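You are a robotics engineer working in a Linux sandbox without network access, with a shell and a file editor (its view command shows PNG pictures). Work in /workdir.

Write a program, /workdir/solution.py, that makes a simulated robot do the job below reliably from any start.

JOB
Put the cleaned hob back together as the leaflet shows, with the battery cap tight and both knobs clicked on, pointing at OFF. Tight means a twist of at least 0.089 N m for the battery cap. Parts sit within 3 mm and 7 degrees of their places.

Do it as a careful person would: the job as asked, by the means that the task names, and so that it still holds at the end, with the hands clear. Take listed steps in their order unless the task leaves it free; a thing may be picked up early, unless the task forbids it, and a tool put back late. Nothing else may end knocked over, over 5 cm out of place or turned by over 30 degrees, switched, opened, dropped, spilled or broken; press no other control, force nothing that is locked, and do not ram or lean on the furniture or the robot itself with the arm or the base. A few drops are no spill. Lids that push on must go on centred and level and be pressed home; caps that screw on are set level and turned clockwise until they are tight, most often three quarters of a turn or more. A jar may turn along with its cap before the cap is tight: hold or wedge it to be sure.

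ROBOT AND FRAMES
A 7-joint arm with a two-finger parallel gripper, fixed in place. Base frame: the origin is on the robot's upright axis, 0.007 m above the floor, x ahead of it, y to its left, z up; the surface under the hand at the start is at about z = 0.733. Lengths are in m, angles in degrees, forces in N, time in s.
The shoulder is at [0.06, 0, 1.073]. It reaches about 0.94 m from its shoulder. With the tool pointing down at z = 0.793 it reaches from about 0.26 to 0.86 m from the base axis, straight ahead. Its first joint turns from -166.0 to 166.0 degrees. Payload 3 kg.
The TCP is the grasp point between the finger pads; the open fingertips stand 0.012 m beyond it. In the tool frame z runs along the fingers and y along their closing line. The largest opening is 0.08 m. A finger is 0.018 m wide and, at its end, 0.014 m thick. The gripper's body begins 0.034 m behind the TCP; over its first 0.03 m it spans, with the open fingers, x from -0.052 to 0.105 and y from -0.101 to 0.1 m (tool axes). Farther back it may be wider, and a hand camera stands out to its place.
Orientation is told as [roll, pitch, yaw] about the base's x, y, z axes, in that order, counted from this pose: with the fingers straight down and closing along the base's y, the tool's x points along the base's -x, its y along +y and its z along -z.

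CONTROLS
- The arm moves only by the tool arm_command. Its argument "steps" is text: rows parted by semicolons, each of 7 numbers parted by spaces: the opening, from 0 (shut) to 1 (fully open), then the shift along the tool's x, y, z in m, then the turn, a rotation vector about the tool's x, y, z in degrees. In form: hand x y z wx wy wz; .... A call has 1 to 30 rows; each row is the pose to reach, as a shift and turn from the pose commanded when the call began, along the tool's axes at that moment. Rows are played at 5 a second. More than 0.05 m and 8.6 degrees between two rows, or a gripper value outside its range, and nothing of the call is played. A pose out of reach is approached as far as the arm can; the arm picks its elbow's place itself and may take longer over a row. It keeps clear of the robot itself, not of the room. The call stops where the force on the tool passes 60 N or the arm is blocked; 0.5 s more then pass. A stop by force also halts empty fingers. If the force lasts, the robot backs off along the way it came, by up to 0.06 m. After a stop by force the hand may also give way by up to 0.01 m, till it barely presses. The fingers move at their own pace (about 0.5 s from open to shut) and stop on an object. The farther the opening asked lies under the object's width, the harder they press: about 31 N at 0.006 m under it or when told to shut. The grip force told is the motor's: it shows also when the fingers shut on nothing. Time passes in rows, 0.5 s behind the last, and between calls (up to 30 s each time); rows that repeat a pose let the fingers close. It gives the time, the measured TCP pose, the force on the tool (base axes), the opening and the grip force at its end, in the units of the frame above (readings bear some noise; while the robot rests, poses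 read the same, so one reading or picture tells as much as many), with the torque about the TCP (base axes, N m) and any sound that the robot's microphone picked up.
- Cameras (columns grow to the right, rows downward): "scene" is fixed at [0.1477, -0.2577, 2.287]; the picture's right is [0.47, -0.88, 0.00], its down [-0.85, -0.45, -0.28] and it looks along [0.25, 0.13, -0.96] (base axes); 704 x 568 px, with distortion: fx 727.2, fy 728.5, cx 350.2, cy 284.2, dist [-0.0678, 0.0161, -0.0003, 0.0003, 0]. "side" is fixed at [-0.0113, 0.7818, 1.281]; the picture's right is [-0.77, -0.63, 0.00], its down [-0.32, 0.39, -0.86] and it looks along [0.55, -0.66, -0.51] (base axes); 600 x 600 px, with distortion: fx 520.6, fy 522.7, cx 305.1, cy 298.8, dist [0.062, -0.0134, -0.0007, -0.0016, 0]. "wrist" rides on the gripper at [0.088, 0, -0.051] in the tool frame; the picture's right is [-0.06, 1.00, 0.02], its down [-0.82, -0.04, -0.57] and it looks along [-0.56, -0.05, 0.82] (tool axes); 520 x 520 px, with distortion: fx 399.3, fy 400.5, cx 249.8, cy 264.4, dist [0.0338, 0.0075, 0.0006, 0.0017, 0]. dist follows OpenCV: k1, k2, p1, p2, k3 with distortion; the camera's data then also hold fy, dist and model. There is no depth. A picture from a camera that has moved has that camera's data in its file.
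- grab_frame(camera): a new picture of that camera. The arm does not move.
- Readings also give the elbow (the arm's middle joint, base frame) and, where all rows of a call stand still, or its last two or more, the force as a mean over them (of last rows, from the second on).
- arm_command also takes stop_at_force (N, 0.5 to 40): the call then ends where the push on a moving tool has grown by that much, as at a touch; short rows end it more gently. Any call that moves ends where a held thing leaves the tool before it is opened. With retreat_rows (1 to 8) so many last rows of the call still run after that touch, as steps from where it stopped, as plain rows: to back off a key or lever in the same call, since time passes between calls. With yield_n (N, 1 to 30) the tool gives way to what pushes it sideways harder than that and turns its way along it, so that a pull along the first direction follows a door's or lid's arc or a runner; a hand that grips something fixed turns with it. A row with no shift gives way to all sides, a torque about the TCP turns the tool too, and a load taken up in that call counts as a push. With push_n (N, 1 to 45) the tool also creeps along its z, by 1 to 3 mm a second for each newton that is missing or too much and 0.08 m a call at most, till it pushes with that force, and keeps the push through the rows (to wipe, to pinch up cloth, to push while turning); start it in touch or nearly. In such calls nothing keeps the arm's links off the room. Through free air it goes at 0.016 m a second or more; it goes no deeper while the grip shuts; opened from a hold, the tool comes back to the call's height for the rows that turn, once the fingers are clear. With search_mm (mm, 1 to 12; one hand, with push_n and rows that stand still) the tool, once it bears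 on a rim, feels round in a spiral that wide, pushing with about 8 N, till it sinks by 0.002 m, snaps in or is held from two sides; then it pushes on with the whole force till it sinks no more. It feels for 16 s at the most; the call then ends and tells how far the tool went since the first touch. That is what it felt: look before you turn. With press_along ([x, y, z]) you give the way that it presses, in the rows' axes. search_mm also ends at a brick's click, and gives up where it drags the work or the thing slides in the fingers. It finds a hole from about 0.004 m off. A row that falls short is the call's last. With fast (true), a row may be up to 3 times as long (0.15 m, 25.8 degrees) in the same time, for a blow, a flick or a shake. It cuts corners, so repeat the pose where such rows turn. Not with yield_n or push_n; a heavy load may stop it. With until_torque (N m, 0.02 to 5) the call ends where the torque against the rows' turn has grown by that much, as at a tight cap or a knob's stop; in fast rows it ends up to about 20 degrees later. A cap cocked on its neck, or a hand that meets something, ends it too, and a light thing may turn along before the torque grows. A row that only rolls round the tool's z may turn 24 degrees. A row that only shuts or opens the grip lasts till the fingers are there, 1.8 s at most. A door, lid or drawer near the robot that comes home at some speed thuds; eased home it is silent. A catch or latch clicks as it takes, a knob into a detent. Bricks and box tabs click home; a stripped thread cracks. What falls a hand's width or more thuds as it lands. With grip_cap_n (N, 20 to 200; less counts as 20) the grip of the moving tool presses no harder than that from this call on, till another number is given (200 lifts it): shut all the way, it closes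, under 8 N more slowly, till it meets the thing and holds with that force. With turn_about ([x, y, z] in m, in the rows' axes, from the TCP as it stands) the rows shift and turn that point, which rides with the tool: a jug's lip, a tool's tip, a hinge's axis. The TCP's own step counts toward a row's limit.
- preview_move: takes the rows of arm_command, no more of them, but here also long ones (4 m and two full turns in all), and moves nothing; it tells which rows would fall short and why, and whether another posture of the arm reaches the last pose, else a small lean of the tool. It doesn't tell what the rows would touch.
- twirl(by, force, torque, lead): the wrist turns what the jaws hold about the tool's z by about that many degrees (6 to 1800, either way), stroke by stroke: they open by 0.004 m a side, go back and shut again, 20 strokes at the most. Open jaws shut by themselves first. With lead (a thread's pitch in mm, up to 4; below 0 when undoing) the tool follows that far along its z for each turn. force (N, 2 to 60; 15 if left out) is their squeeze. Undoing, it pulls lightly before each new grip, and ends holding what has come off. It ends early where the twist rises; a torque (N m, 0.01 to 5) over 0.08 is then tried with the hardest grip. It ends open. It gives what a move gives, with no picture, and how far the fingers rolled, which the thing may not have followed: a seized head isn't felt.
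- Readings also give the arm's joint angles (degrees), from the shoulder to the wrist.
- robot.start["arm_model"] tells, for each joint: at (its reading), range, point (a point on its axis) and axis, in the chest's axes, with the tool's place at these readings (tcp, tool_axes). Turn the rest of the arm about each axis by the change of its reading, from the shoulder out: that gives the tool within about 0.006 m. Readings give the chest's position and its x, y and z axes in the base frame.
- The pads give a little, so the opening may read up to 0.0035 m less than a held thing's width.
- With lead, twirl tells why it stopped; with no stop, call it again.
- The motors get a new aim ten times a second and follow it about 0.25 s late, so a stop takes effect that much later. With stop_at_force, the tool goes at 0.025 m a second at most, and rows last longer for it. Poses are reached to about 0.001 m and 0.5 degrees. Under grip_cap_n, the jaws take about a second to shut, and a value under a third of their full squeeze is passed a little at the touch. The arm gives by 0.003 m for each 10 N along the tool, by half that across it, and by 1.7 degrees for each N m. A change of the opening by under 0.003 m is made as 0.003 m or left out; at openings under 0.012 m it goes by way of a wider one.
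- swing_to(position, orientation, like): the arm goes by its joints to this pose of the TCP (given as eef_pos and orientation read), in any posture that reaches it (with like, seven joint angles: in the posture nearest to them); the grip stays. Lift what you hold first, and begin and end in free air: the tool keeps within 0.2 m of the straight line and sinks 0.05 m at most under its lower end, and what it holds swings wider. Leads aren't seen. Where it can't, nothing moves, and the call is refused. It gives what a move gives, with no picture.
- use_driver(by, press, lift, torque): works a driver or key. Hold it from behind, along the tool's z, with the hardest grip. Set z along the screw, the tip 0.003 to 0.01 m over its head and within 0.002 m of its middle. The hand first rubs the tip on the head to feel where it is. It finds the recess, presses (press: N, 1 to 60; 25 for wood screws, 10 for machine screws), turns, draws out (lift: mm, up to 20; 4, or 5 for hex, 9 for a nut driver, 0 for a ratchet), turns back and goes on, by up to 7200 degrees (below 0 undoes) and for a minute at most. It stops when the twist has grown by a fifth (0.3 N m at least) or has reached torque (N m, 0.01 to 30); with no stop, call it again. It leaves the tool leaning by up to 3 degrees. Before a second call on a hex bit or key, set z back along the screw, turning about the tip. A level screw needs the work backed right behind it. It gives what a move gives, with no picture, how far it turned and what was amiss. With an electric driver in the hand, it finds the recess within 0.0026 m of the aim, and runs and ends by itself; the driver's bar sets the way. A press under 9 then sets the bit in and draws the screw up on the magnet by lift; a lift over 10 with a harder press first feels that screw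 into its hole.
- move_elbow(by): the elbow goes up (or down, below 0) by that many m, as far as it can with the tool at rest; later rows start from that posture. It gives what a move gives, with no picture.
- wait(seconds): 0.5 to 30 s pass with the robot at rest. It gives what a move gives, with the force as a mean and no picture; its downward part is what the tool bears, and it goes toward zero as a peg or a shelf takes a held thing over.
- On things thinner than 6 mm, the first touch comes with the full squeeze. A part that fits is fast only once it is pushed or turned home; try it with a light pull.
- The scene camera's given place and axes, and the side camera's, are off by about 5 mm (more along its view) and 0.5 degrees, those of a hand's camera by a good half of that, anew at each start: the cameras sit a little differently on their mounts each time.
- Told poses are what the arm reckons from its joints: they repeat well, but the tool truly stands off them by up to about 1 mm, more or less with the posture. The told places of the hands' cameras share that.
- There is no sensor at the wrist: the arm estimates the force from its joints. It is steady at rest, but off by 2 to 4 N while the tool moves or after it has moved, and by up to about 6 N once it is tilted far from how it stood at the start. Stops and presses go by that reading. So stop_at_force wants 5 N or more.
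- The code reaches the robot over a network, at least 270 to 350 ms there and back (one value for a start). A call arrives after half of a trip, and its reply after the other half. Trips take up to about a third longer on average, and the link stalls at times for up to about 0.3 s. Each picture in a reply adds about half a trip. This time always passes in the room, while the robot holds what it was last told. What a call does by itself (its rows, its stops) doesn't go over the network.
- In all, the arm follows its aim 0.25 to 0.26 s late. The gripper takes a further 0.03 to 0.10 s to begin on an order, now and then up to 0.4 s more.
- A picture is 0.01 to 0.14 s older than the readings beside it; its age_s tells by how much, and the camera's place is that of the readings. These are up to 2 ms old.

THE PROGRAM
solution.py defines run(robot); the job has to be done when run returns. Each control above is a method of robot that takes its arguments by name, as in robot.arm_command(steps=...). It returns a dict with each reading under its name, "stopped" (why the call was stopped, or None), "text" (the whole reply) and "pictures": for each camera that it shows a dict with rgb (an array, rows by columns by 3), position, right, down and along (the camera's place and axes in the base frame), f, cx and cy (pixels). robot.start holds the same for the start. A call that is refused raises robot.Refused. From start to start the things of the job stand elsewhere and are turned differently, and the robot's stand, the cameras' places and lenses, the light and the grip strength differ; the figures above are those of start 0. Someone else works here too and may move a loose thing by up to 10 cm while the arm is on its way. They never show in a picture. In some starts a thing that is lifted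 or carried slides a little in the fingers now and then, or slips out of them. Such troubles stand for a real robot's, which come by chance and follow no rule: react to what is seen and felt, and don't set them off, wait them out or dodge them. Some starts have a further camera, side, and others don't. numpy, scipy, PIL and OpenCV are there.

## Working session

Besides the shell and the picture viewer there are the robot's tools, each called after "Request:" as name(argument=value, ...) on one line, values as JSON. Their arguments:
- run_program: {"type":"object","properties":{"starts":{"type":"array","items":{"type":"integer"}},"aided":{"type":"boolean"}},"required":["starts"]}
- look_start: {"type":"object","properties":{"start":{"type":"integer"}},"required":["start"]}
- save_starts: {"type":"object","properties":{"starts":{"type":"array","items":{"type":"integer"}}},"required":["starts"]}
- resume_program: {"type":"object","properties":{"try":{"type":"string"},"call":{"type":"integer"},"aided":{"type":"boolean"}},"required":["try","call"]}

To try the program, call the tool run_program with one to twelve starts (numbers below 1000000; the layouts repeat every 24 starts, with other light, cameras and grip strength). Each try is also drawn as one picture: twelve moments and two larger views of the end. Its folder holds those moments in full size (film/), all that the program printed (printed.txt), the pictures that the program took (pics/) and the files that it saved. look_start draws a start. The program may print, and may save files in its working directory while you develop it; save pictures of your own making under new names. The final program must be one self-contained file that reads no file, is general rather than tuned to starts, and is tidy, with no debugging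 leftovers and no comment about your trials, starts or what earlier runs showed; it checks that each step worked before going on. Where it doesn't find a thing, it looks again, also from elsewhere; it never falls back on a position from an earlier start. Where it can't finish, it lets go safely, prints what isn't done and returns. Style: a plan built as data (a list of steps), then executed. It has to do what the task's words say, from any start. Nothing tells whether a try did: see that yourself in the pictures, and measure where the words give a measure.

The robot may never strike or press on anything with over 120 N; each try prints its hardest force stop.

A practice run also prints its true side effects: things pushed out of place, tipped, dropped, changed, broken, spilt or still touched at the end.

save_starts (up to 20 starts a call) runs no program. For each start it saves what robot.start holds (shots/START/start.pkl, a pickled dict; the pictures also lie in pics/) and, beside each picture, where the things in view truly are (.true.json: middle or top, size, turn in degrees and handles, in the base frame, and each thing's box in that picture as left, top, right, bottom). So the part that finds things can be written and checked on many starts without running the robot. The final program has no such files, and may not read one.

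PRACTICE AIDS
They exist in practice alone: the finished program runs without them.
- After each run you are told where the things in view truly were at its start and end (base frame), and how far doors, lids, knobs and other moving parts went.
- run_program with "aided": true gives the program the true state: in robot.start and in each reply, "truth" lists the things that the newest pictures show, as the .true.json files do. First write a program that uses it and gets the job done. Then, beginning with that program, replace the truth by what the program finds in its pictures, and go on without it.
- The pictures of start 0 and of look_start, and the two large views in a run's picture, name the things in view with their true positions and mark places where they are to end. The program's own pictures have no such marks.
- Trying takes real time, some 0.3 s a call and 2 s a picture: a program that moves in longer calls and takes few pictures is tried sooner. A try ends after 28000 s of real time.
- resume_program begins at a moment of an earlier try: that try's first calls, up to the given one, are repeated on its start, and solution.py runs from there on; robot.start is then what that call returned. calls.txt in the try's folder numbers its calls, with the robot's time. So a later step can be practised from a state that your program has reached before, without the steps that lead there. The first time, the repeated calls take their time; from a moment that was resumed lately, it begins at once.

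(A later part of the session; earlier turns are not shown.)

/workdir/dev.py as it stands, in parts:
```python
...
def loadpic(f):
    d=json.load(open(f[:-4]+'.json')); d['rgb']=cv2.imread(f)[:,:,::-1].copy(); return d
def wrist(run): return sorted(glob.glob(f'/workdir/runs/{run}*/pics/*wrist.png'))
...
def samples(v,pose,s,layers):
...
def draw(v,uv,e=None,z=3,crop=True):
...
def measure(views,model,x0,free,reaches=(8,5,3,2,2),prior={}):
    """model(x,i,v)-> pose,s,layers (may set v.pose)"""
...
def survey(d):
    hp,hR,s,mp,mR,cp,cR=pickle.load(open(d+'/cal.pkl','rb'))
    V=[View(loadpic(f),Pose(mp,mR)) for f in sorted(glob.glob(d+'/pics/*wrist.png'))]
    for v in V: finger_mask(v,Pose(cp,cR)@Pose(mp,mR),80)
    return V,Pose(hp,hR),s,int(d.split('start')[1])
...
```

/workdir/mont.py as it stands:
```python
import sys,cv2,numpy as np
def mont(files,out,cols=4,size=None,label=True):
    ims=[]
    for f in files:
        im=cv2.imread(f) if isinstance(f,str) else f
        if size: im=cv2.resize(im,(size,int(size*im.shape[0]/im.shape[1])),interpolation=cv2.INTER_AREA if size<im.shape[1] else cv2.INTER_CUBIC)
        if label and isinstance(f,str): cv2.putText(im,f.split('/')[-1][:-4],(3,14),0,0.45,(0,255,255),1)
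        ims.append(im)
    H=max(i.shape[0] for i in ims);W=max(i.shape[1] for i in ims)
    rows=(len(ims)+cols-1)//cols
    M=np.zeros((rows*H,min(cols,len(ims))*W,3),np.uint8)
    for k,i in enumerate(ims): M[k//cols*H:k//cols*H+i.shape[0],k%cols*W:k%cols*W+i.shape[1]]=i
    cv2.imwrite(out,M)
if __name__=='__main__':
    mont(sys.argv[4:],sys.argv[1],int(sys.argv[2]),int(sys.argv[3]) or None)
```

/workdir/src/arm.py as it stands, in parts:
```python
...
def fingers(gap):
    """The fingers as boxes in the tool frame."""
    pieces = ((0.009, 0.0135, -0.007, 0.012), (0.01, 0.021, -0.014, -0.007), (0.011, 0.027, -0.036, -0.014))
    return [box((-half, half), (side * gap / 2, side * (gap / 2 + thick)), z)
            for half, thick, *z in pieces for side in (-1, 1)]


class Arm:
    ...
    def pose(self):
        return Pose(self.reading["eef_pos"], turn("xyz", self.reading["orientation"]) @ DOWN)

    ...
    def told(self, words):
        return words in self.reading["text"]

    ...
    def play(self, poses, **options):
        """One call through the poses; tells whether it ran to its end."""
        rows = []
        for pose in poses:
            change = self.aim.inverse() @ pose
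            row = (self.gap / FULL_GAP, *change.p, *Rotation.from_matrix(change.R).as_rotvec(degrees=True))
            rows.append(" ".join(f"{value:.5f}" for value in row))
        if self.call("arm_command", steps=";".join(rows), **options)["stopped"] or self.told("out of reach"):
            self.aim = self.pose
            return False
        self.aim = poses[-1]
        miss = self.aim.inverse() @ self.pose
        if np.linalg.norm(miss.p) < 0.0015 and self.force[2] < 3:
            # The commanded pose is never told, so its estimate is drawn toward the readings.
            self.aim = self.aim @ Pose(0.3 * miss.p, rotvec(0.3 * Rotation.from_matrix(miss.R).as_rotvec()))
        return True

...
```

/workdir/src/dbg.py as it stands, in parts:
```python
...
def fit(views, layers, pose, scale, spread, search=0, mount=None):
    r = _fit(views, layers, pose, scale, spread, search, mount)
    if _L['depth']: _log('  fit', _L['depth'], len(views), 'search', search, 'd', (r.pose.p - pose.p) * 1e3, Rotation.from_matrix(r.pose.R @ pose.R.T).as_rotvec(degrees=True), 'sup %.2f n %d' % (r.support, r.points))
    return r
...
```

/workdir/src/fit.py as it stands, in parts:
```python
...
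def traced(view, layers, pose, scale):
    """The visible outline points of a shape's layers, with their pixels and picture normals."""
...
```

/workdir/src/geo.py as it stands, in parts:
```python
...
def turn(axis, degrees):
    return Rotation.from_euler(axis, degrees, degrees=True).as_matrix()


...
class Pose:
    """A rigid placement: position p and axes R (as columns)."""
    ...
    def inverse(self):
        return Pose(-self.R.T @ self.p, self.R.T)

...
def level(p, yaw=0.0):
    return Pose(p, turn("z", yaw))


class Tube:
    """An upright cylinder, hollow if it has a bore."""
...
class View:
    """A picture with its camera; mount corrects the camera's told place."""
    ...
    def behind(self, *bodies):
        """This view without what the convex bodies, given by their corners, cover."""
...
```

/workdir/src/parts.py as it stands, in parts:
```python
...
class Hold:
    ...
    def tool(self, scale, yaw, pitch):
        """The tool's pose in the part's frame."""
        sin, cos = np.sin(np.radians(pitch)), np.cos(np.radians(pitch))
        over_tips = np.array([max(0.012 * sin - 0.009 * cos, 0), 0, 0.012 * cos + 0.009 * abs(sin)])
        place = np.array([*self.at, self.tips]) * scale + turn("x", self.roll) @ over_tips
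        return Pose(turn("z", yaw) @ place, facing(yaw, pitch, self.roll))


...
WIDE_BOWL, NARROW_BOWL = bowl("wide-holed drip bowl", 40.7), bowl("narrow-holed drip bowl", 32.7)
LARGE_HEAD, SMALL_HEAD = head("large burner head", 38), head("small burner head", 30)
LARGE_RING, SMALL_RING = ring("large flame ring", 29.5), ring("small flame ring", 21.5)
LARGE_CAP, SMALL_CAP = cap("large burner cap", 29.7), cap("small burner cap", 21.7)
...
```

```bash
cd /workdir && cat >> dev.py <<'EOF'
KINDS=[v for v in list(globals().values()) if isinstance(v,Kind)]
class Run:
    def __init__(s,name):
        s.d=glob.glob(f'/workdir/runs/{name}')[0]; S=pickle.load(open(s.d+'/survey.pkl','rb')); s.S=S
        s.hob,s.mount,s.camera,s.scale=Pose(*S['hob']),Pose(*S['mount']),Pose(*S['camera']),S['scale']
        n=[int(l.split()[0]) for l in open(s.d+'/calls.txt') if 'grab_frame' in l]
        s.files=dict(zip(n,sorted(glob.glob(s.d+'/pics/*wrist.png'),key=lambda f:int(f.split('/')[-1].split('_')[0]))[1:]))
        s.open={int(m[0]):float(m[1]) for m in re.findall(r'\[(\d+)\]    \..* o ([\d.-]+) J',open(s.d+'/log.txt').read())}
    def view(s,n):
        v=View(loadpic(s.files[n]),s.mount); v.tool=v.told@s.camera.inverse(); v.gap=s.open[max(k for k in s.open if k<n)]
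        return v.behind(*map(v.tool,fingers(v.gap)))
EOF
cat > t5.py <<'EOF'
from dev import *
r=Run('015_start0'); ims=[]
for n,k,pitch in ((110,LARGE_HEAD,25),(134,SMALL_HEAD,0),(157,LARGE_RING,0),(203,LARGE_CAP,30)):
    v=r.view(n); pose=v.tool@k.holds[0].tool(r.scale,0,pitch).inverse(); pose=level(pose.p,r.hob.yaw); print(v.gap)
    ims.append(draw(v,traced(v,k.layers,pose,r.scale)[1],z=2,crop=False))
mont(ims,'v/a.png',2,760)
EOF
python3 t5.py
```

```text
0.0729
0.0567
0.0534
0.054
```

View /workdir/v/a.png

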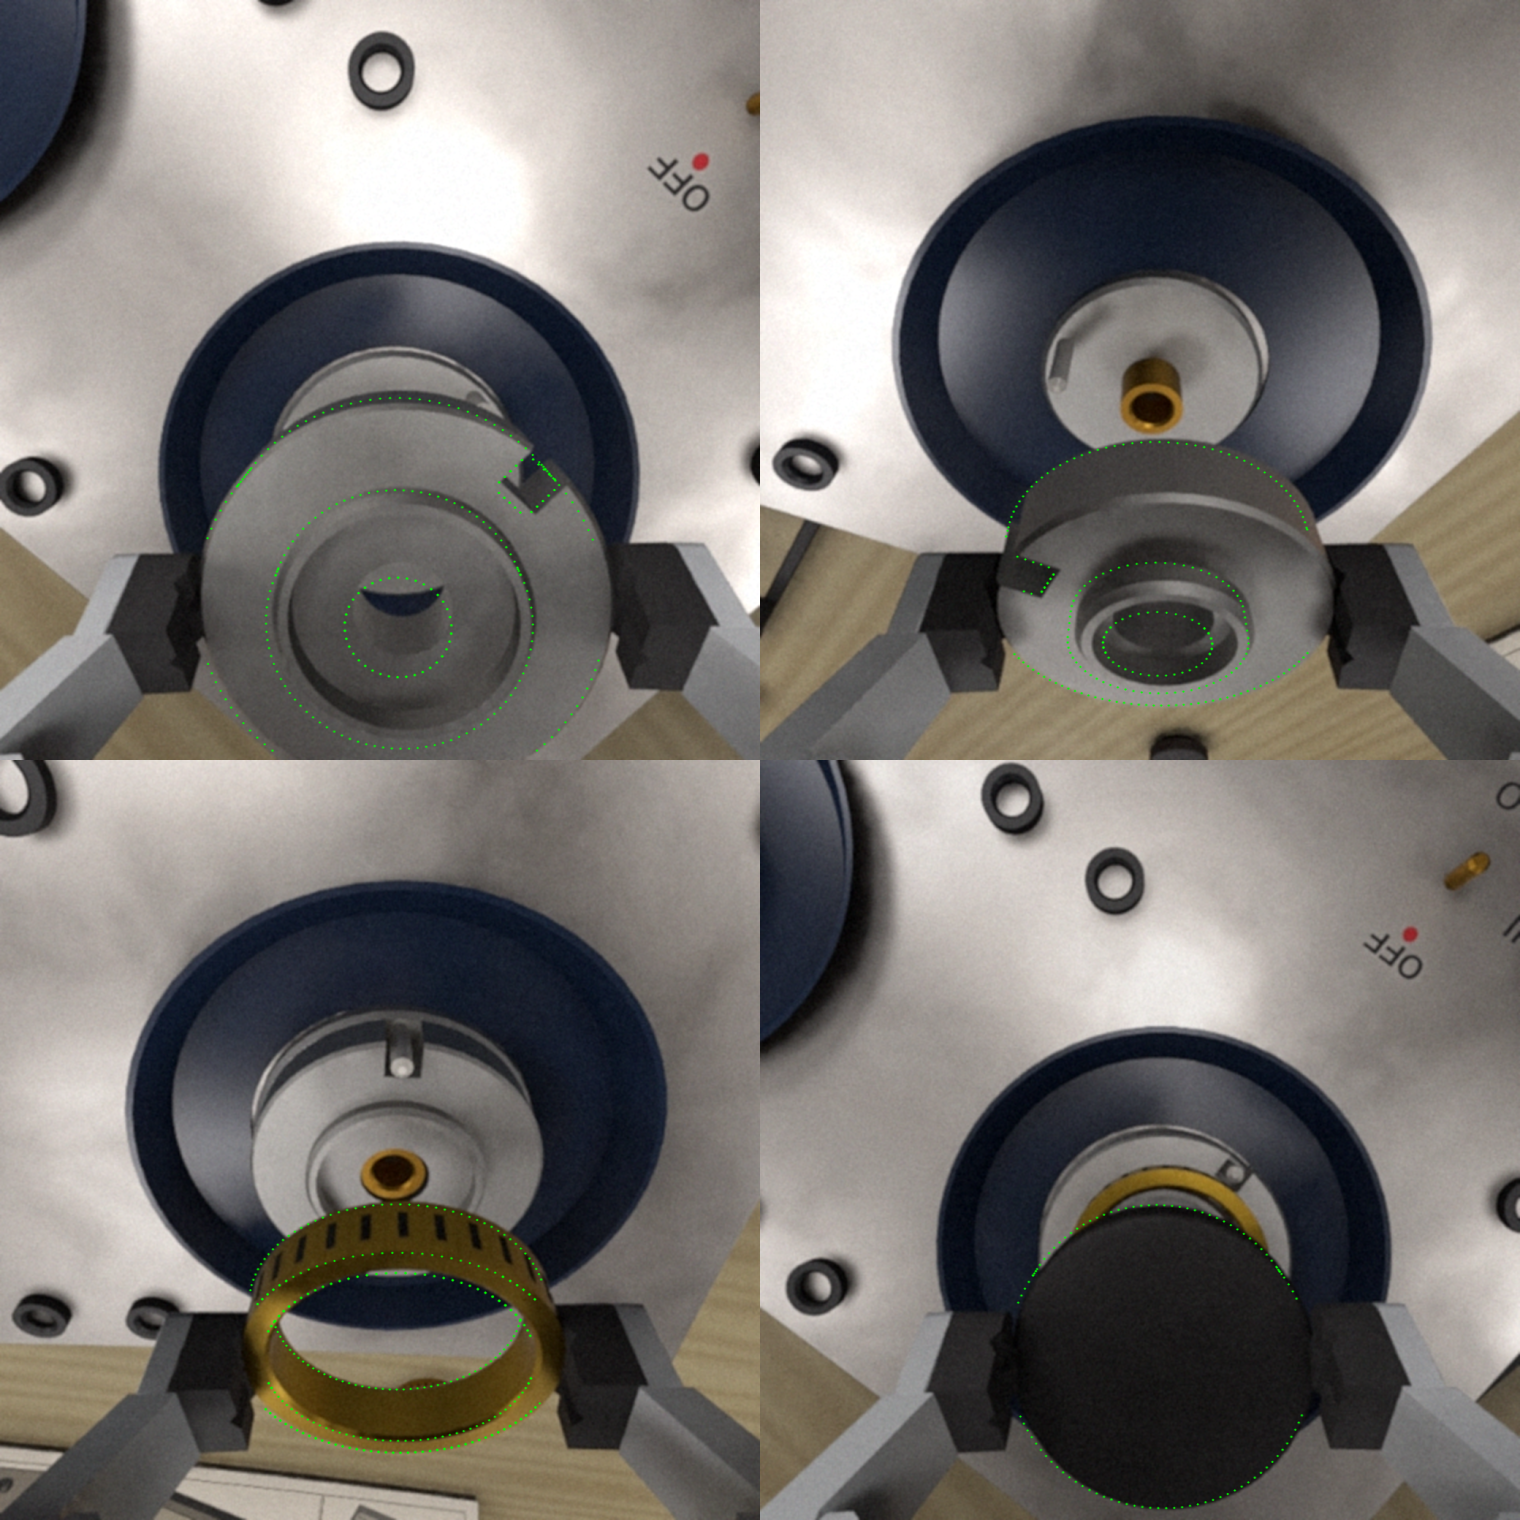

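```bash
cd /workdir && cat > t5.py <<'EOF'
from dev import *
r=Run('015_start0'); ims=[]; s=r.scale
def headL(x): return [[Tube(x['R'],0,x['H']-1.2),Tube(x['R']-1.2,1,x['H'])],[Tube(x['B'],x['H'],x['HB'],x['b'])],[Tube(x['o'],x['H'],x['H']+.1)]]
def ringL(x): return [[Tube(x['R'],0,x['H']-.1,x['b'])],[Tube(x['R'],x['H']-.1,x['H'],x['b'])]]
def bowlL(x): return [[Tube(x['R'],x['H']-1,x['H'],x['R']-2), Tube(x['R']-1.8,8,x['H']-1,66), Tube(66.5,2,8,63),Tube(64,0,2,x['b'])],[Tube(x['F'],2,2.1)]]
for k,seat,ns,L,x0 in ((LARGE_HEAD,(-105,40,5),(117,120,157),headL,dict(R=38.5,H=14,B=23.7,b=21.5,HB=19,o=9.5)),(SMALL_HEAD,(105,40,5),(141,143,180),headL,dict(R=30.5,H=14,B=15.7,b=13.5,HB=19,o=9.5)),
   (LARGE_RING,(-105,40,19),(164,166),ringL,dict(R=29.5,H=11.7,b=25)),(SMALL_RING,(105,40,19),(187,189),ringL,dict(R=21.5,H=11.7,b=17)),(NARROW_BOWL,(105,40,0),(94,96,141,143),bowlL,dict(R=72,H=13.3,b=32.7,F=64))):
    ns=[min(r.files,key=lambda m:abs(m-n)) for n in ns]; V=[r.view(n) for n in ns]
    for v in V:
        if v.gap<.07: v.free[290:]=0
    x0.update(x=0,y=0,z=0); M=lambda x,i,v:(r.hob@Pose(np.array(seat)*s+np.array([x['x'],x['y'],x['z']])/1e3),s,L(x))
    print(k.name,ns); x=measure(V,M,x0,list(x0),reaches=(5,3,2,2),prior={q:2 for q in x0})
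    ims+=[draw(V[0],samples(V[0],*M(x,0,0))[0])]
mont(ims,'v/a.png',5,340)
EOF
python3 t5.py
```

```text
large burner head [117, 120, 157]
mad 0.25848084701389806 {'R': 38.73, 'H': 14.72, 'B': 23.89, 'b': 22.48, 'HB': 19.21, 'o': 9.24, 'x': -0.62, 'y': 0.28, 'z': 0.53}
small burner head [141, 143, 180]
mad 0.2989439092603227 {'R': 30.99, 'H': 13.99, 'B': 15.88, 'b': 14.51, 'HB': 18.57, 'o': 9.2, 'x': -0.67, 'y': 0.47, 'z': 0.54}
large flame ring [164, 166]
mad 0.3920932292960013 {'R': 29.61, 'H': 10.96, 'b': 24.87, 'x': -0.78, 'y': -1.35, 'z': 1.69}
small flame ring [187, 189]
mad 0.38843923604689407 {'R': 21.57, 'H': 11.37, 'b': 16.86, 'x': 0.44, 'y': -1.3, 'z': 0.63}
narrow-holed drip bowl [94, 96, 141, 143]
mad 0.27965343117678587 {'R': 71.95, 'H': 14.45, 'b': 31.46, 'F': 64.0, 'x': -0.53, 'y': 0.81, 'z': -0.98}
```

View /workdir/v/a.png

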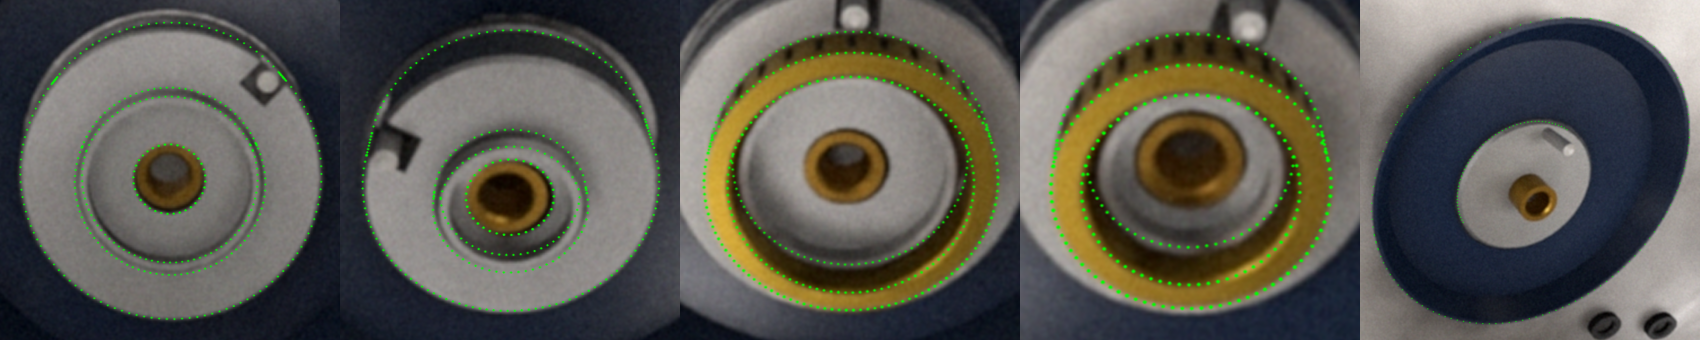

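```bash
cd /workdir && cat > t5.py <<'EOF'
from dev import *
r=Run('015_start0'); ims=[]
for n,k in ((65,WIDE_BOWL),(87,NARROW_BOWL)):
    v=r.view(n); best=None
    for h in k.holds:
        held=h.tool(r.scale,0,0).inverse(); pads=Pose((0,0,.008)); held=pads@Pose(R=turn('x',17*np.sign(held.p[1])))@pads.inverse()@held
        f=fit([v],k.layers,v.tool@held,r.scale,[4,4,4,3,3,3],30)
        if best is None or f.support>best[0]: best=f.support,held
    print(v.gap,best[1].p); ims.append(draw(v,traced(v,k.layers,v.tool@best[1],r.scale)[1],z=2,crop=False))
mont(ims,'v/a.png',2,640)
EOF
python3 t5.py; grep -E '^\[(59|6[0-9]|8[2-9])\]    \.' runs/015_start0/log.txt | sed 's/  */ /g;s/arm_command//' | cut -c1-190
```

```text
0.003 [0.     0.0511 0.0499]
0.0024 [0.     0.0511 0.0499]
[59] .  112.1 [0.6558, 0.2458, 0.766] [14.0, 0.1, 64.9] F [0.7, -0.8, 1.4] M -0.15 o 0.0132 J [6, 48, 16, 94, -4, 49, -44]
[60] .  {'stop_at_force': 7} 114.2 [0.6554, 0.2457, 0.7516] [14.0, 0.1, 65.4] F [0.4, -0.7, -0.6] M -0.14 o 0.0132 J [6, 50, 16, 94, -4, 48, -45]
[61] .  115.8 [0.6554, 0.2454, 0.7527] [14.4, -0.3, 65.3] F [0.4, -1.5, 0.3] M -0.13 o 0.0048 J [6, 50, 16, 94, -4, 48, -45]
[62] .  117.2 [0.6554, 0.2447, 0.7725] [14.4, -0.4, 65.3] F [-0.6, 0.0, -0.4] M -0.08 o 0.0036 J [5, 48, 17, 94, -3, 50, -45]
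[63] .  122.9 [0.536, 0.0514, 0.8804] [13.5, 0.0, 49.5] F [-0.5, 0.0, -0.7] M -0.01 o 0.003 J [-11, 11, 15, 134, 9, 45, -53]
[64] .  124.7 [0.5336, 0.0151, 0.9025] [14.0, 0.1, 45.3] F [-0.6, 1.2, -2.4] M -0.07 o 0.003 J [-14, 8, 13, 135, 10, 48, -54]
[66] .  127.2 [0.5304, 0.0138, 0.8672] [14.0, -0.2, 45.5] F [0.8, -0.2, 0.5] M -0.03 o 0.003 J [-14, 12, 13, 136, 10, 43, -55]
[67] .  {'stop_at_force': 7} 132.6 [0.5309, 0.0139, 0.8185] [14.7, -0.4, 45.5] F [-0.8, 0.0, 1.8] M -0.02 o 0.0045 J [-14, 19, 12, 135, 10, 37, -56]
[68] .  133.9 [0.5308, 0.0139, 0.8187] [14.1, -0.1, 45.4] F [-0.3, 0.2, 0.8] M -0.04 o 0.0144 J [-13, 19, 12, 135, 10, 37, -55]
[69] .  135.8 [0.531, 0.0137, 0.8431] [14.1, -0.2, 45.4] F [0.1, -1.4, -1.5] M -0.19 o 0.0144 J [-14, 16, 13, 136, 10, 40, -55]
[82] .  161.5 [0.5938, -0.4763, 0.7664] [14.1, -0.1, 0.1] F [1.1, 0.3, 1.5] M 0.09 o 0.0138 J [-51, 60, 10, 70, 2, 60, -46]
[83] .  {'stop_at_force': 7} 163.6 [0.5943, -0.4771, 0.7518] [14.1, -0.1, 0.1] F [1.0, 0.6, 2.0] M 0.02 o 0.0138 J [-51, 62, 10, 69, 2, 60, -46]
[84] .  165.0 [0.5942, -0.4771, 0.7523] [14.5, -0.2, 0.0] F [1.9, 0.3, 3.2] M 0.06 o 0.0042 J [-51, 62, 10, 68, 2, 60, -46]
[85] .  166.6 [0.5938, -0.4764, 0.7714] [14.5, -0.2, 0.1] F [1.2, -1.0, 1.3] M 0.05 o 0.003 J [-51, 60, 10, 70, 2, 61, -46]
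[86] .  172.2 [0.5504, -0.193, 0.9016] [13.9, -0.1, 24.9] F [0.8, -1.5, -1.3] M -0.15 o 0.0024 J [-45, 17, 22, 124, 4, 51, -51]
[88] .  174.6 [0.5453, -0.1931, 0.8659] [13.9, -0.1, 24.9] F [1.8, 1.1, -0.6] M 0.04 o 0.0024 J [-47, 20, 23, 125, 2, 47, -51]
[89] .  {'stop_at_force': 7} 179.9 [0.545, -0.1934, 0.8184] [14.4, -0.2, 24.9] F [-0.2, -0.3, 2.5] M -0.08 o 0.0042 J [-46, 27, 21, 125, 0, 42, -50]
```

View /workdir/v/a.png

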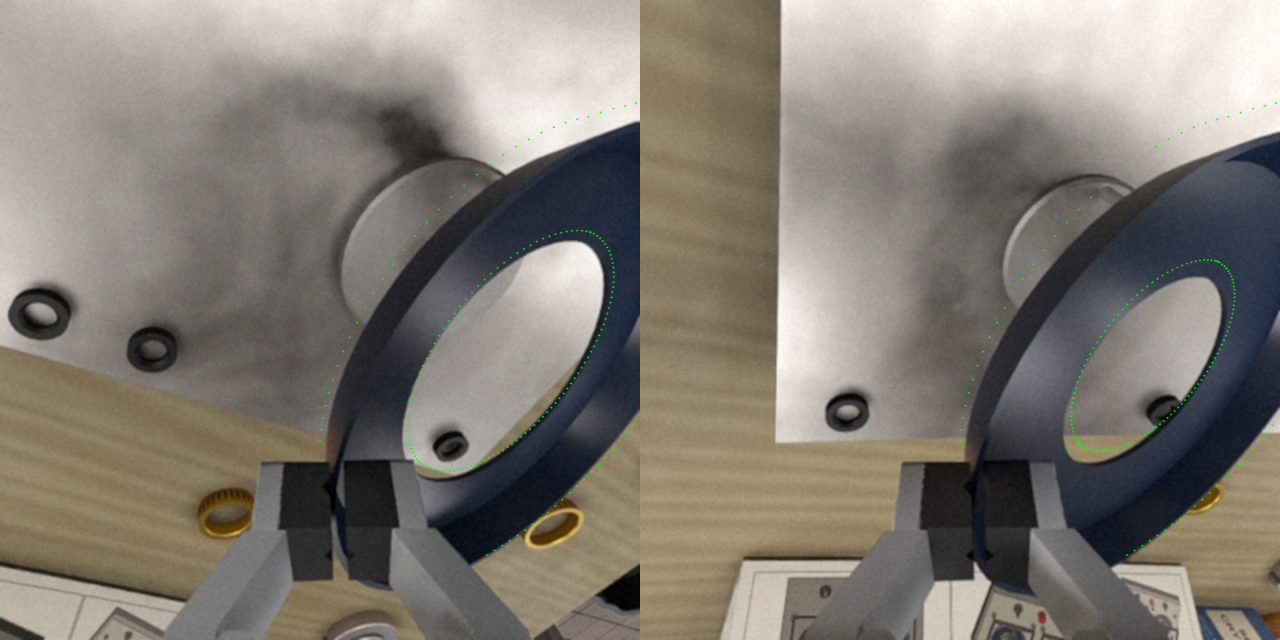

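```bash
cd /workdir && cat build.sh && wc -l src/* && cat src/head.py src/geo.py src/arm.py src/hobmodel.py
```

```text
#!/bin/bash
cd /workdir
python3 - "$@" <<'PY'
import sys
names=['geo','arm','hobmodel','parts','fit','find','room','scene','job']+sys.argv[1:]
open('solution.py','w').write(open('src/head.py').read().rstrip()+'\n\n'+'\n\n\n'.join(open(f'src/{n}.py').read().strip('\n') for n in names)+'\n')
PY
python3 -c "import solution" && wc -l solution.py
  126 src/arm.py
   25 src/arm0.py
   25 src/base0.py
  317 src/collect.py
   51 src/dbg.py
   94 src/find.py
  152 src/fit.py
  235 src/geo.py
   12 src/head.py
   15 src/hobmodel.py
  236 src/job.py
  115 src/parts.py
  114 src/room.py
  145 src/scene.py
 1662 total
import collections
import copy
import dataclasses
import itertools
import re

import cv2
import numpy as np
from scipy import ndimage
from scipy.optimize import least_squares
from scipy.spatial.transform import Rotation

# ---------------------------------------------------------------- geometry

DOWN = np.diag([-1.0, 1.0, -1.0])
UP = np.array([0.0, 0.0, 1.0])


def turn(axis, degrees):
    return Rotation.from_euler(axis, degrees, degrees=True).as_matrix()


def rotvec(vector):
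    return Rotation.from_rotvec(vector).as_matrix()


def unit(v):
    return v / np.maximum(np.linalg.norm(v, axis=-1, keepdims=True), 1e-12)


def squared(v):
    return np.einsum("...k,...k->...", v, v)


def wrap(degrees, period=360.0):
    return (degrees + period / 2) % period - period / 2


def heading(v):
    return float(np.degrees(np.arctan2(v[1], v[0])))


def apart(a, b):
    """Level distance between two points."""
    return float(np.hypot(a[0] - b[0], a[1] - b[1]))


class Pose:
    """A rigid placement: position p and axes R (as columns)."""

    def __init__(self, p=(0, 0, 0), R=np.eye(3)):
        self.p, self.R = np.array(p, float), np.array(R, float)

    def __matmul__(self, other):
        return Pose(self.p + self.R @ other.p, self.R @ other.R)

    def __call__(self, points):
        return np.asarray(points, float) @ self.R.T + self.p

    def inverse(self):
        return Pose(-self.R.T @ self.p, self.R.T)

    def shifted(self, by):
        return Pose(self.p + by, self.R)

    def at_height(self, z):
        return Pose([self.p[0], self.p[1], z], self.R)

    @property
    def yaw(self):
        return heading(self.R[:, 0])

    @property
    def tilt(self):
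        return float(np.degrees(np.arccos(np.clip(self.R[2, 2], -1, 1))))


def level(p, yaw=0.0):
    return Pose(p, turn("z", yaw))


class Tube:
    """An upright cylinder, hollow if it has a bore."""

    def __init__(self, radius, z0, z1, bore=0.0, at=(0, 0)):
        self.radius, self.bore, self.z, self.at = radius, bore, (z0, z1), np.array(at, float)

    def edges(self, eye):
        for r in filter(None, (self.radius, self.bore)):
            a = np.linspace(0, 2 * np.pi, int(np.clip(4 * r, 24, 120)), endpoint=False)
            for z in self.z:
                yield (np.c_[self.at + r * np.c_[np.cos(a), np.sin(a)], np.full(len(a), z)],
                       np.c_[-np.sin(a), np.cos(a), 0 * a])
        to_eye = eye[:2] - self.at
        if np.hypot(*to_eye) > self.radius:
            for side in (-1, 1):
                a = np.arctan2(to_eye[1], to_eye[0]) + side * np.arccos(self.radius / np.hypot(*to_eye))
                foot = self.at + self.radius * np.array([np.cos(a), np.sin(a)])
                yield line([*foot, self.z[0]], [*foot, self.z[1]])

    def hides(self, eye, rays, far):
        t = np.sort((np.array(self.z) - eye[2]) / (rays[:, 2:] + 1e-12), axis=1).clip(0, far)
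        start, flat = eye[:2] - self.at, rays[:, :2]
        nearest = np.clip(-(flat @ start) / ((flat ** 2).sum(1) + 1e-12), t[:, 0], t[:, 1])
        off = [np.linalg.norm(start + flat * s[:, None], axis=1) for s in (nearest, t[:, 0], t[:, 1])]
        return (t[:, 0] < t[:, 1]) & (off[0] < self.radius) & (np.maximum(off[1], off[2]) > self.bore)


class Block:
    """A box along the axes, between two opposite corners."""

    def __init__(self, a, b):
        self.corners = np.sort(np.array([a, b], float), axis=0)
        self.z = self.corners[:, 2]

    def edges(self, eye):
        for axis, i, j in itertools.product(range(3), (0, 1), (0, 1)):
            ends = self.corners.copy()
            ends[:, axis - 1], ends[:, axis - 2] = self.corners[i, axis - 1], self.corners[j, axis - 2]
            yield line(*ends)

    def hides(self, eye, rays, far):
        t = (self.corners[:, None] - eye) / (rays + 1e-12)
        return t.min(0).max(1).clip(0, far) < t.max(0).min(1).clip(0, far)


def box(xs, ys, zs):
    return np.array(list(itertools.product(xs, ys, zs)), float)


def skin(boxes, step):
    """Points all over the faces of boxes that are given by their corners."""
    found = []
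    for corners in boxes:
        low, high = corners.min(0), corners.max(0)
        points = box(*(np.linspace(a, b, int((b - a) / step) + 2) for a, b in zip(low, high)))
        found.append(points[((points == low) | (points == high)).any(1)])
    return np.vstack(found)


def circle(radius, z, n=24):
    a = np.linspace(0, 2 * np.pi, n, endpoint=False)
    return np.c_[radius * np.cos(a), radius * np.sin(a), np.full(n, z)]


def line(a, b):
    """Points along a straight edge, with their tangents."""
    a, b = np.array(a, float), np.array(b, float)
    length = np.linalg.norm(b - a)
    n = int(min(length / 1.5, 40))
    s = np.linspace(0, 1, n + 2)[1:-1, None]
    return a + s * (b - a), np.tile(unit(b - a), (n, 1))


def hidden(solids, eye, points, far=1e3):
    """Which lines of sight meet a solid, up to far times the points' distance."""
    result = np.zeros(len(points), bool)
    for solid in solids:
        result |= solid.hides(eye, points - eye, far)
    return result


def outline(solids, eye):
    """Points on the solids' silhouette, with the directions that lead out of it."""
    points, tangents = map(np.vstack, zip(*(edge for solid in solids for edge in solid.edges(eye))))
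    across = unit(np.cross(points - eye, tangents))
    ahead, behind = (hidden(solids, eye, points + s * across) for s in (0.06, -0.06))
    keep = ahead != behind
    return points[keep], np.where(ahead[:, None], -across, across)[keep]


# ---------------------------------------------------------------- pictures

class View:
    """A picture with its camera; mount corrects the camera's told place."""

    def __init__(self, picture, mount=Pose()):
        self.rgb = np.asarray(picture["rgb"], np.float32)
        self.smooth = cv2.GaussianBlur(self.rgb, (0, 0), 0.7)
        u, _, vt = np.linalg.svd(np.array([picture[k] for k in ("right", "down", "along")], float).T)
        self.told = Pose(picture["position"], u @ vt)
        self.pose = self.told @ mount
        self.focal = np.array([picture["f"], picture.get("fy", picture["f"])])
        self.middle = np.array([picture["cx"], picture["cy"]])
        self.dist = np.array(picture.get("dist", np.zeros(5)), float)
        self.free = np.pad(np.ones(np.subtract(self.rgb.shape[:2], 6), np.uint8), 3)

    def distort(self, xy):
        k1, k2, p1, p2, k3 = self.dist
        x, y = xy[..., 0], xy[..., 1]
        r2 = np.minimum(x * x + y * y, 2.0)
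        radial = 1 + r2 * (k1 + r2 * (k2 + r2 * k3))
        return np.stack([x * radial + 2 * p1 * x * y + p2 * (r2 + 2 * x * x),
                         y * radial + p1 * (r2 + 2 * y * y) + 2 * p2 * x * y], -1)

    def project(self, points, pose=None):
        local = (pose or self.pose).inverse()(points)
        xy = np.where(local[..., 2:] > 1e-3, local[..., :2] / np.maximum(local[..., 2:], 1e-3), 9.0)
        return self.distort(xy.clip(-9, 9)) * self.focal + self.middle

    def on_level(self, pixels, z):
        """Where the pixels' lines of sight meet the height z."""
        seen = (np.asarray(pixels, float) - self.middle) / self.focal
        xy = seen
        for _ in range(6):
            xy = xy + seen - self.distort(xy)
        rays = np.concatenate([xy, np.ones_like(xy[..., :1])], -1) @ self.pose.R.T
        return self.pose.p + rays * (z - self.pose.p[2]) / np.minimum(rays[..., 2:], -1e-3)

    def colours(self, pixels):
        pixels = np.asarray(pixels, np.float32)
        grid = pixels if pixels.ndim == 3 else pixels[None]
        found = cv2.remap(self.smooth, grid, None, cv2.INTER_LINEAR, borderMode=cv2.BORDER_REPLICATE)
        return found.reshape(*pixels.shape[:-1], 3)

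    def shows(self, pixels):
        """Which pixels lie in the picture and clear of the robot."""
        rows, columns = self.free.shape
        u, v = np.rint(pixels[..., 0]).astype(int), np.rint(pixels[..., 1]).astype(int)
        return self.free[v.clip(0, rows - 1), u.clip(0, columns - 1)] > 0

    def behind(self, *bodies):
        """This view without what the convex bodies, given by their corners, cover."""
        view = copy.copy(self)
        view.free = self.free.copy()
        for corners in bodies:
            points = (corners[:, None] + np.linspace(0, 1, 9)[:, None, None, None] * (corners - corners[:, None]))
            local = self.pose.inverse()(points.reshape(-1, 3))
            local = local[np.abs(local[:, :2]).max(1) < 5 * local[:, 2]]
            if len(local):
                hull = cv2.convexHull(np.rint(self.project(local, Pose())).astype(np.int32))
                cv2.polylines(cv2.fillConvexPoly(view.free, hull, 0), [hull], True, 0, 9)
        return view

    def find_edges(self, pixels, normals, reach):
        """The offset along each normal of the clearest edge nearby, and its contrast."""
        s = np.arange(-reach - 1.5, reach + 1.6, 0.5)
        along = normals[:, ::-1] * [1, -1]
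        profile = sum(self.colours((pixels + k * along)[:, None] + s[:, None] * normals[:, None])
                      for k in (-1, 0, 1)) / 3
        slope = np.linalg.norm(profile[:, 4:] - profile[:, :-4], axis=2)
        s = s[2:-2]
        peak = (slope[:, 1:-1] >= slope[:, 2:]) & (slope[:, 1:-1] >= slope[:, :-2])
        merit = peak * slope[:, 1:-1] * (1 - 0.5 * (s[1:-1] / reach) ** 2)
        best, each = merit.argmax(1), np.arange(len(pixels))
        a, b, c = (slope[each, best + k] for k in range(3))
        return s[best + 1] + np.clip(0.25 * (a - c) / (a - 2 * b + c - 1e-6), -0.5, 0.5), b * peak[each, best]
# ---------------------------------------------------------------- the arm

SHOULDER = np.array([0.06, 0.0, 1.073])
STRETCH = 0.7194
FULL_GAP = 0.08
TWIST_MIDDLE, TWIST_RANGE = 45.0, 152.0
HAND = [box(*spans) / 1000 for spans in (
    ((-20, 20), (-102, 102), (-100, -34)), ((-52, -28), (-17, 17), (-83, -45)), ((75, 114), (-20, 20), (-78, -42)),
    ((30, 85), (-20, 20), (-95, -65)), ((-62, 44), (-62, 44), (-160, -100)))]


def azimuth(p):
    return heading(np.asarray(p) - SHOULDER)


def around(angle, radius, z):
    return np.r_[SHOULDER[:2] + turn("z", angle)[:2, 0] * radius, z]


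def facing(yaw, pitch=0.0, roll=0.0):
    """Tool axes; a pitch above 0 raises the camera's side of the hand."""
    return turn("z", yaw) @ turn("x", roll) @ turn("y", pitch) @ DOWN


def unfold(tool):
    """A tool pose as position, lean and yaw, with the yaw on the wrist's own branch."""
    axis = np.cross(-UP, tool.R[:, 2])
    lean = unit(axis) * np.arctan2(np.linalg.norm(axis), -tool.R[2, 2])
    middle = azimuth(tool.p) + TWIST_MIDDLE
    yaw = middle + wrap(Pose(R=rotvec(-lean) @ tool.R @ DOWN).yaw - middle)
    return np.r_[tool.p, np.degrees(lean[:2]), yaw]


def fold(numbers):
    return Pose(numbers[:3], rotvec(np.radians([*numbers[3:5], 0])) @ facing(numbers[5]))


def twist(tool):
    return unfold(tool)[5] - azimuth(tool.p)


def wrist(tool):
    """Where the forearm ends."""
    z = tool.R[:, 2]
    to_flange = tool.p - 0.207 * z - SHOULDER
    return SHOULDER + to_flange - 0.088 * unit(to_flange - z * (to_flange @ z))


def slack(tool):
    """How much farther the arm could stretch at this tool pose."""
    return STRETCH - np.linalg.norm(wrist(tool) - SHOULDER)


def fingers(gap):
    """The fingers as boxes in the tool frame."""
    pieces = ((0.009, 0.0135, -0.007, 0.012), (0.01, 0.021, -0.014, -0.007), (0.011, 0.027, -0.036, -0.014))
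    return [box((-half, half), (side * gap / 2, side * (gap / 2 + thick)), z)
            for half, thick, *z in pieces for side in (-1, 1)]


class Arm:
    """Moves the tool through poses given in the base frame."""

    def __init__(self, robot):
        self.robot, self.reading, self.gap = robot, robot.start, FULL_GAP
        self.aim = self.pose
        self.sounds = []

    @property
    def pose(self):
        return Pose(self.reading["eef_pos"], turn("xyz", self.reading["orientation"]) @ DOWN)

    @property
    def force(self):
        return np.array(self.reading["contact_force"])

    @property
    def opening(self):
        return self.reading["opening"]

    def told(self, words):
        return words in self.reading["text"]

    def call(self, control, **arguments):
        self.reading = {**self.reading, **getattr(self.robot, control)(**arguments)}
        self.sounds += re.findall(r"\w+", " ".join(re.findall("heard:(.*)", self.reading["text"])))
        return self.reading

    def play(self, poses, **options):
        """One call through the poses; tells whether it ran to its end."""
        rows = []
        for pose in poses:
            change = self.aim.inverse() @ pose
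            row = (self.gap / FULL_GAP, *change.p, *Rotation.from_matrix(change.R).as_rotvec(degrees=True))
            rows.append(" ".join(f"{value:.5f}" for value in row))
        if self.call("arm_command", steps=";".join(rows), **options)["stopped"] or self.told("out of reach"):
            self.aim = self.pose
            return False
        self.aim = poses[-1]
        miss = self.aim.inverse() @ self.pose
        if np.linalg.norm(miss.p) < 0.0015 and self.force[2] < 3:
            # The commanded pose is never told, so its estimate is drawn toward the readings.
            self.aim = self.aim @ Pose(0.3 * miss.p, rotvec(0.3 * Rotation.from_matrix(miss.R).as_rotvec()))
        return True

    def move(self, *goals, step=0.04, **options):
        """Goes through the goals in straight lines; tells whether it arrived."""
        poses, here = [], unfold(self.aim)
        for goal in map(unfold, goals):
            way = goal - here
            n = int(max(np.linalg.norm(way[:3]) / step, (np.hypot(*way[3:5]) + abs(way[5])) / 7.5)) + 1
            poses += [fold(here + way * k / n) for k in range(1, n + 1)]
            here = goal
        return all(self.play(poses[k:k + 22], **options) for k in range(0, len(poses), 22))

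    def grip(self, gap):
        self.gap = float(np.clip(gap, 0, FULL_GAP))
        self.play([self.aim] * 2)
        return self.opening

    def swing(self, goal):
        """Goes by the joints, through free air, into the posture with the elbow on top."""
        self.call("swing_to", position=goal.p.tolist(),
                  orientation=Rotation.from_matrix(goal.R @ DOWN).as_euler("xyz", degrees=True).tolist(),
                  like=[azimuth(wrist(goal)), 10, 0, 110, 0, 50, float(-twist(goal))])
        self.aim = self.pose
# ---------------------------------------------------------------- the hob, in mm at full size

USUAL_PLATE_HEIGHT = 0.81
BODY = Block((-220, -145, -70), (220, 145, 0))
LEFT_BURNER, RIGHT_BURNER = (-105, 40), (105, 40)
LEFT_SPINDLE, RIGHT_SPINDLE = (-105, -108), (105, -108)
BATTERY_TUBE = (0, -108)
SPARE_PLACES = [(-168, -100, 0), (168, -100, 0)]
LEG = 84.5
SOCKETS = [(x + i * LEG, y + j * LEG) for x, y in (LEFT_BURNER, RIGHT_BURNER) for i in (-1, 1) for j in (-1, 1)]
HOB_MARKS = ([Tube(9.3, 0, 4.8, 5.8, at) for at in SOCKETS] + [Tube(10.8, 0, 12, 0, BATTERY_TUBE)]
             + [Tube(2.85, 0, 14, 0, at) for at in (LEFT_SPINDLE, RIGHT_SPINDLE)]
             + [Tube(8.5, 5, 18, 0, at) for at in (LEFT_BURNER, RIGHT_BURNER)])
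HOB_SOLIDS = [BODY, *HOB_MARKS, Tube(38.5, 0, 5, 0, LEFT_BURNER), Tube(30.5, 0, 5, 0, RIGHT_BURNER),
              Tube(3, 0, 27, 0, (-105, 6)), Tube(3, 0, 27, 0, (105, 14))]
```

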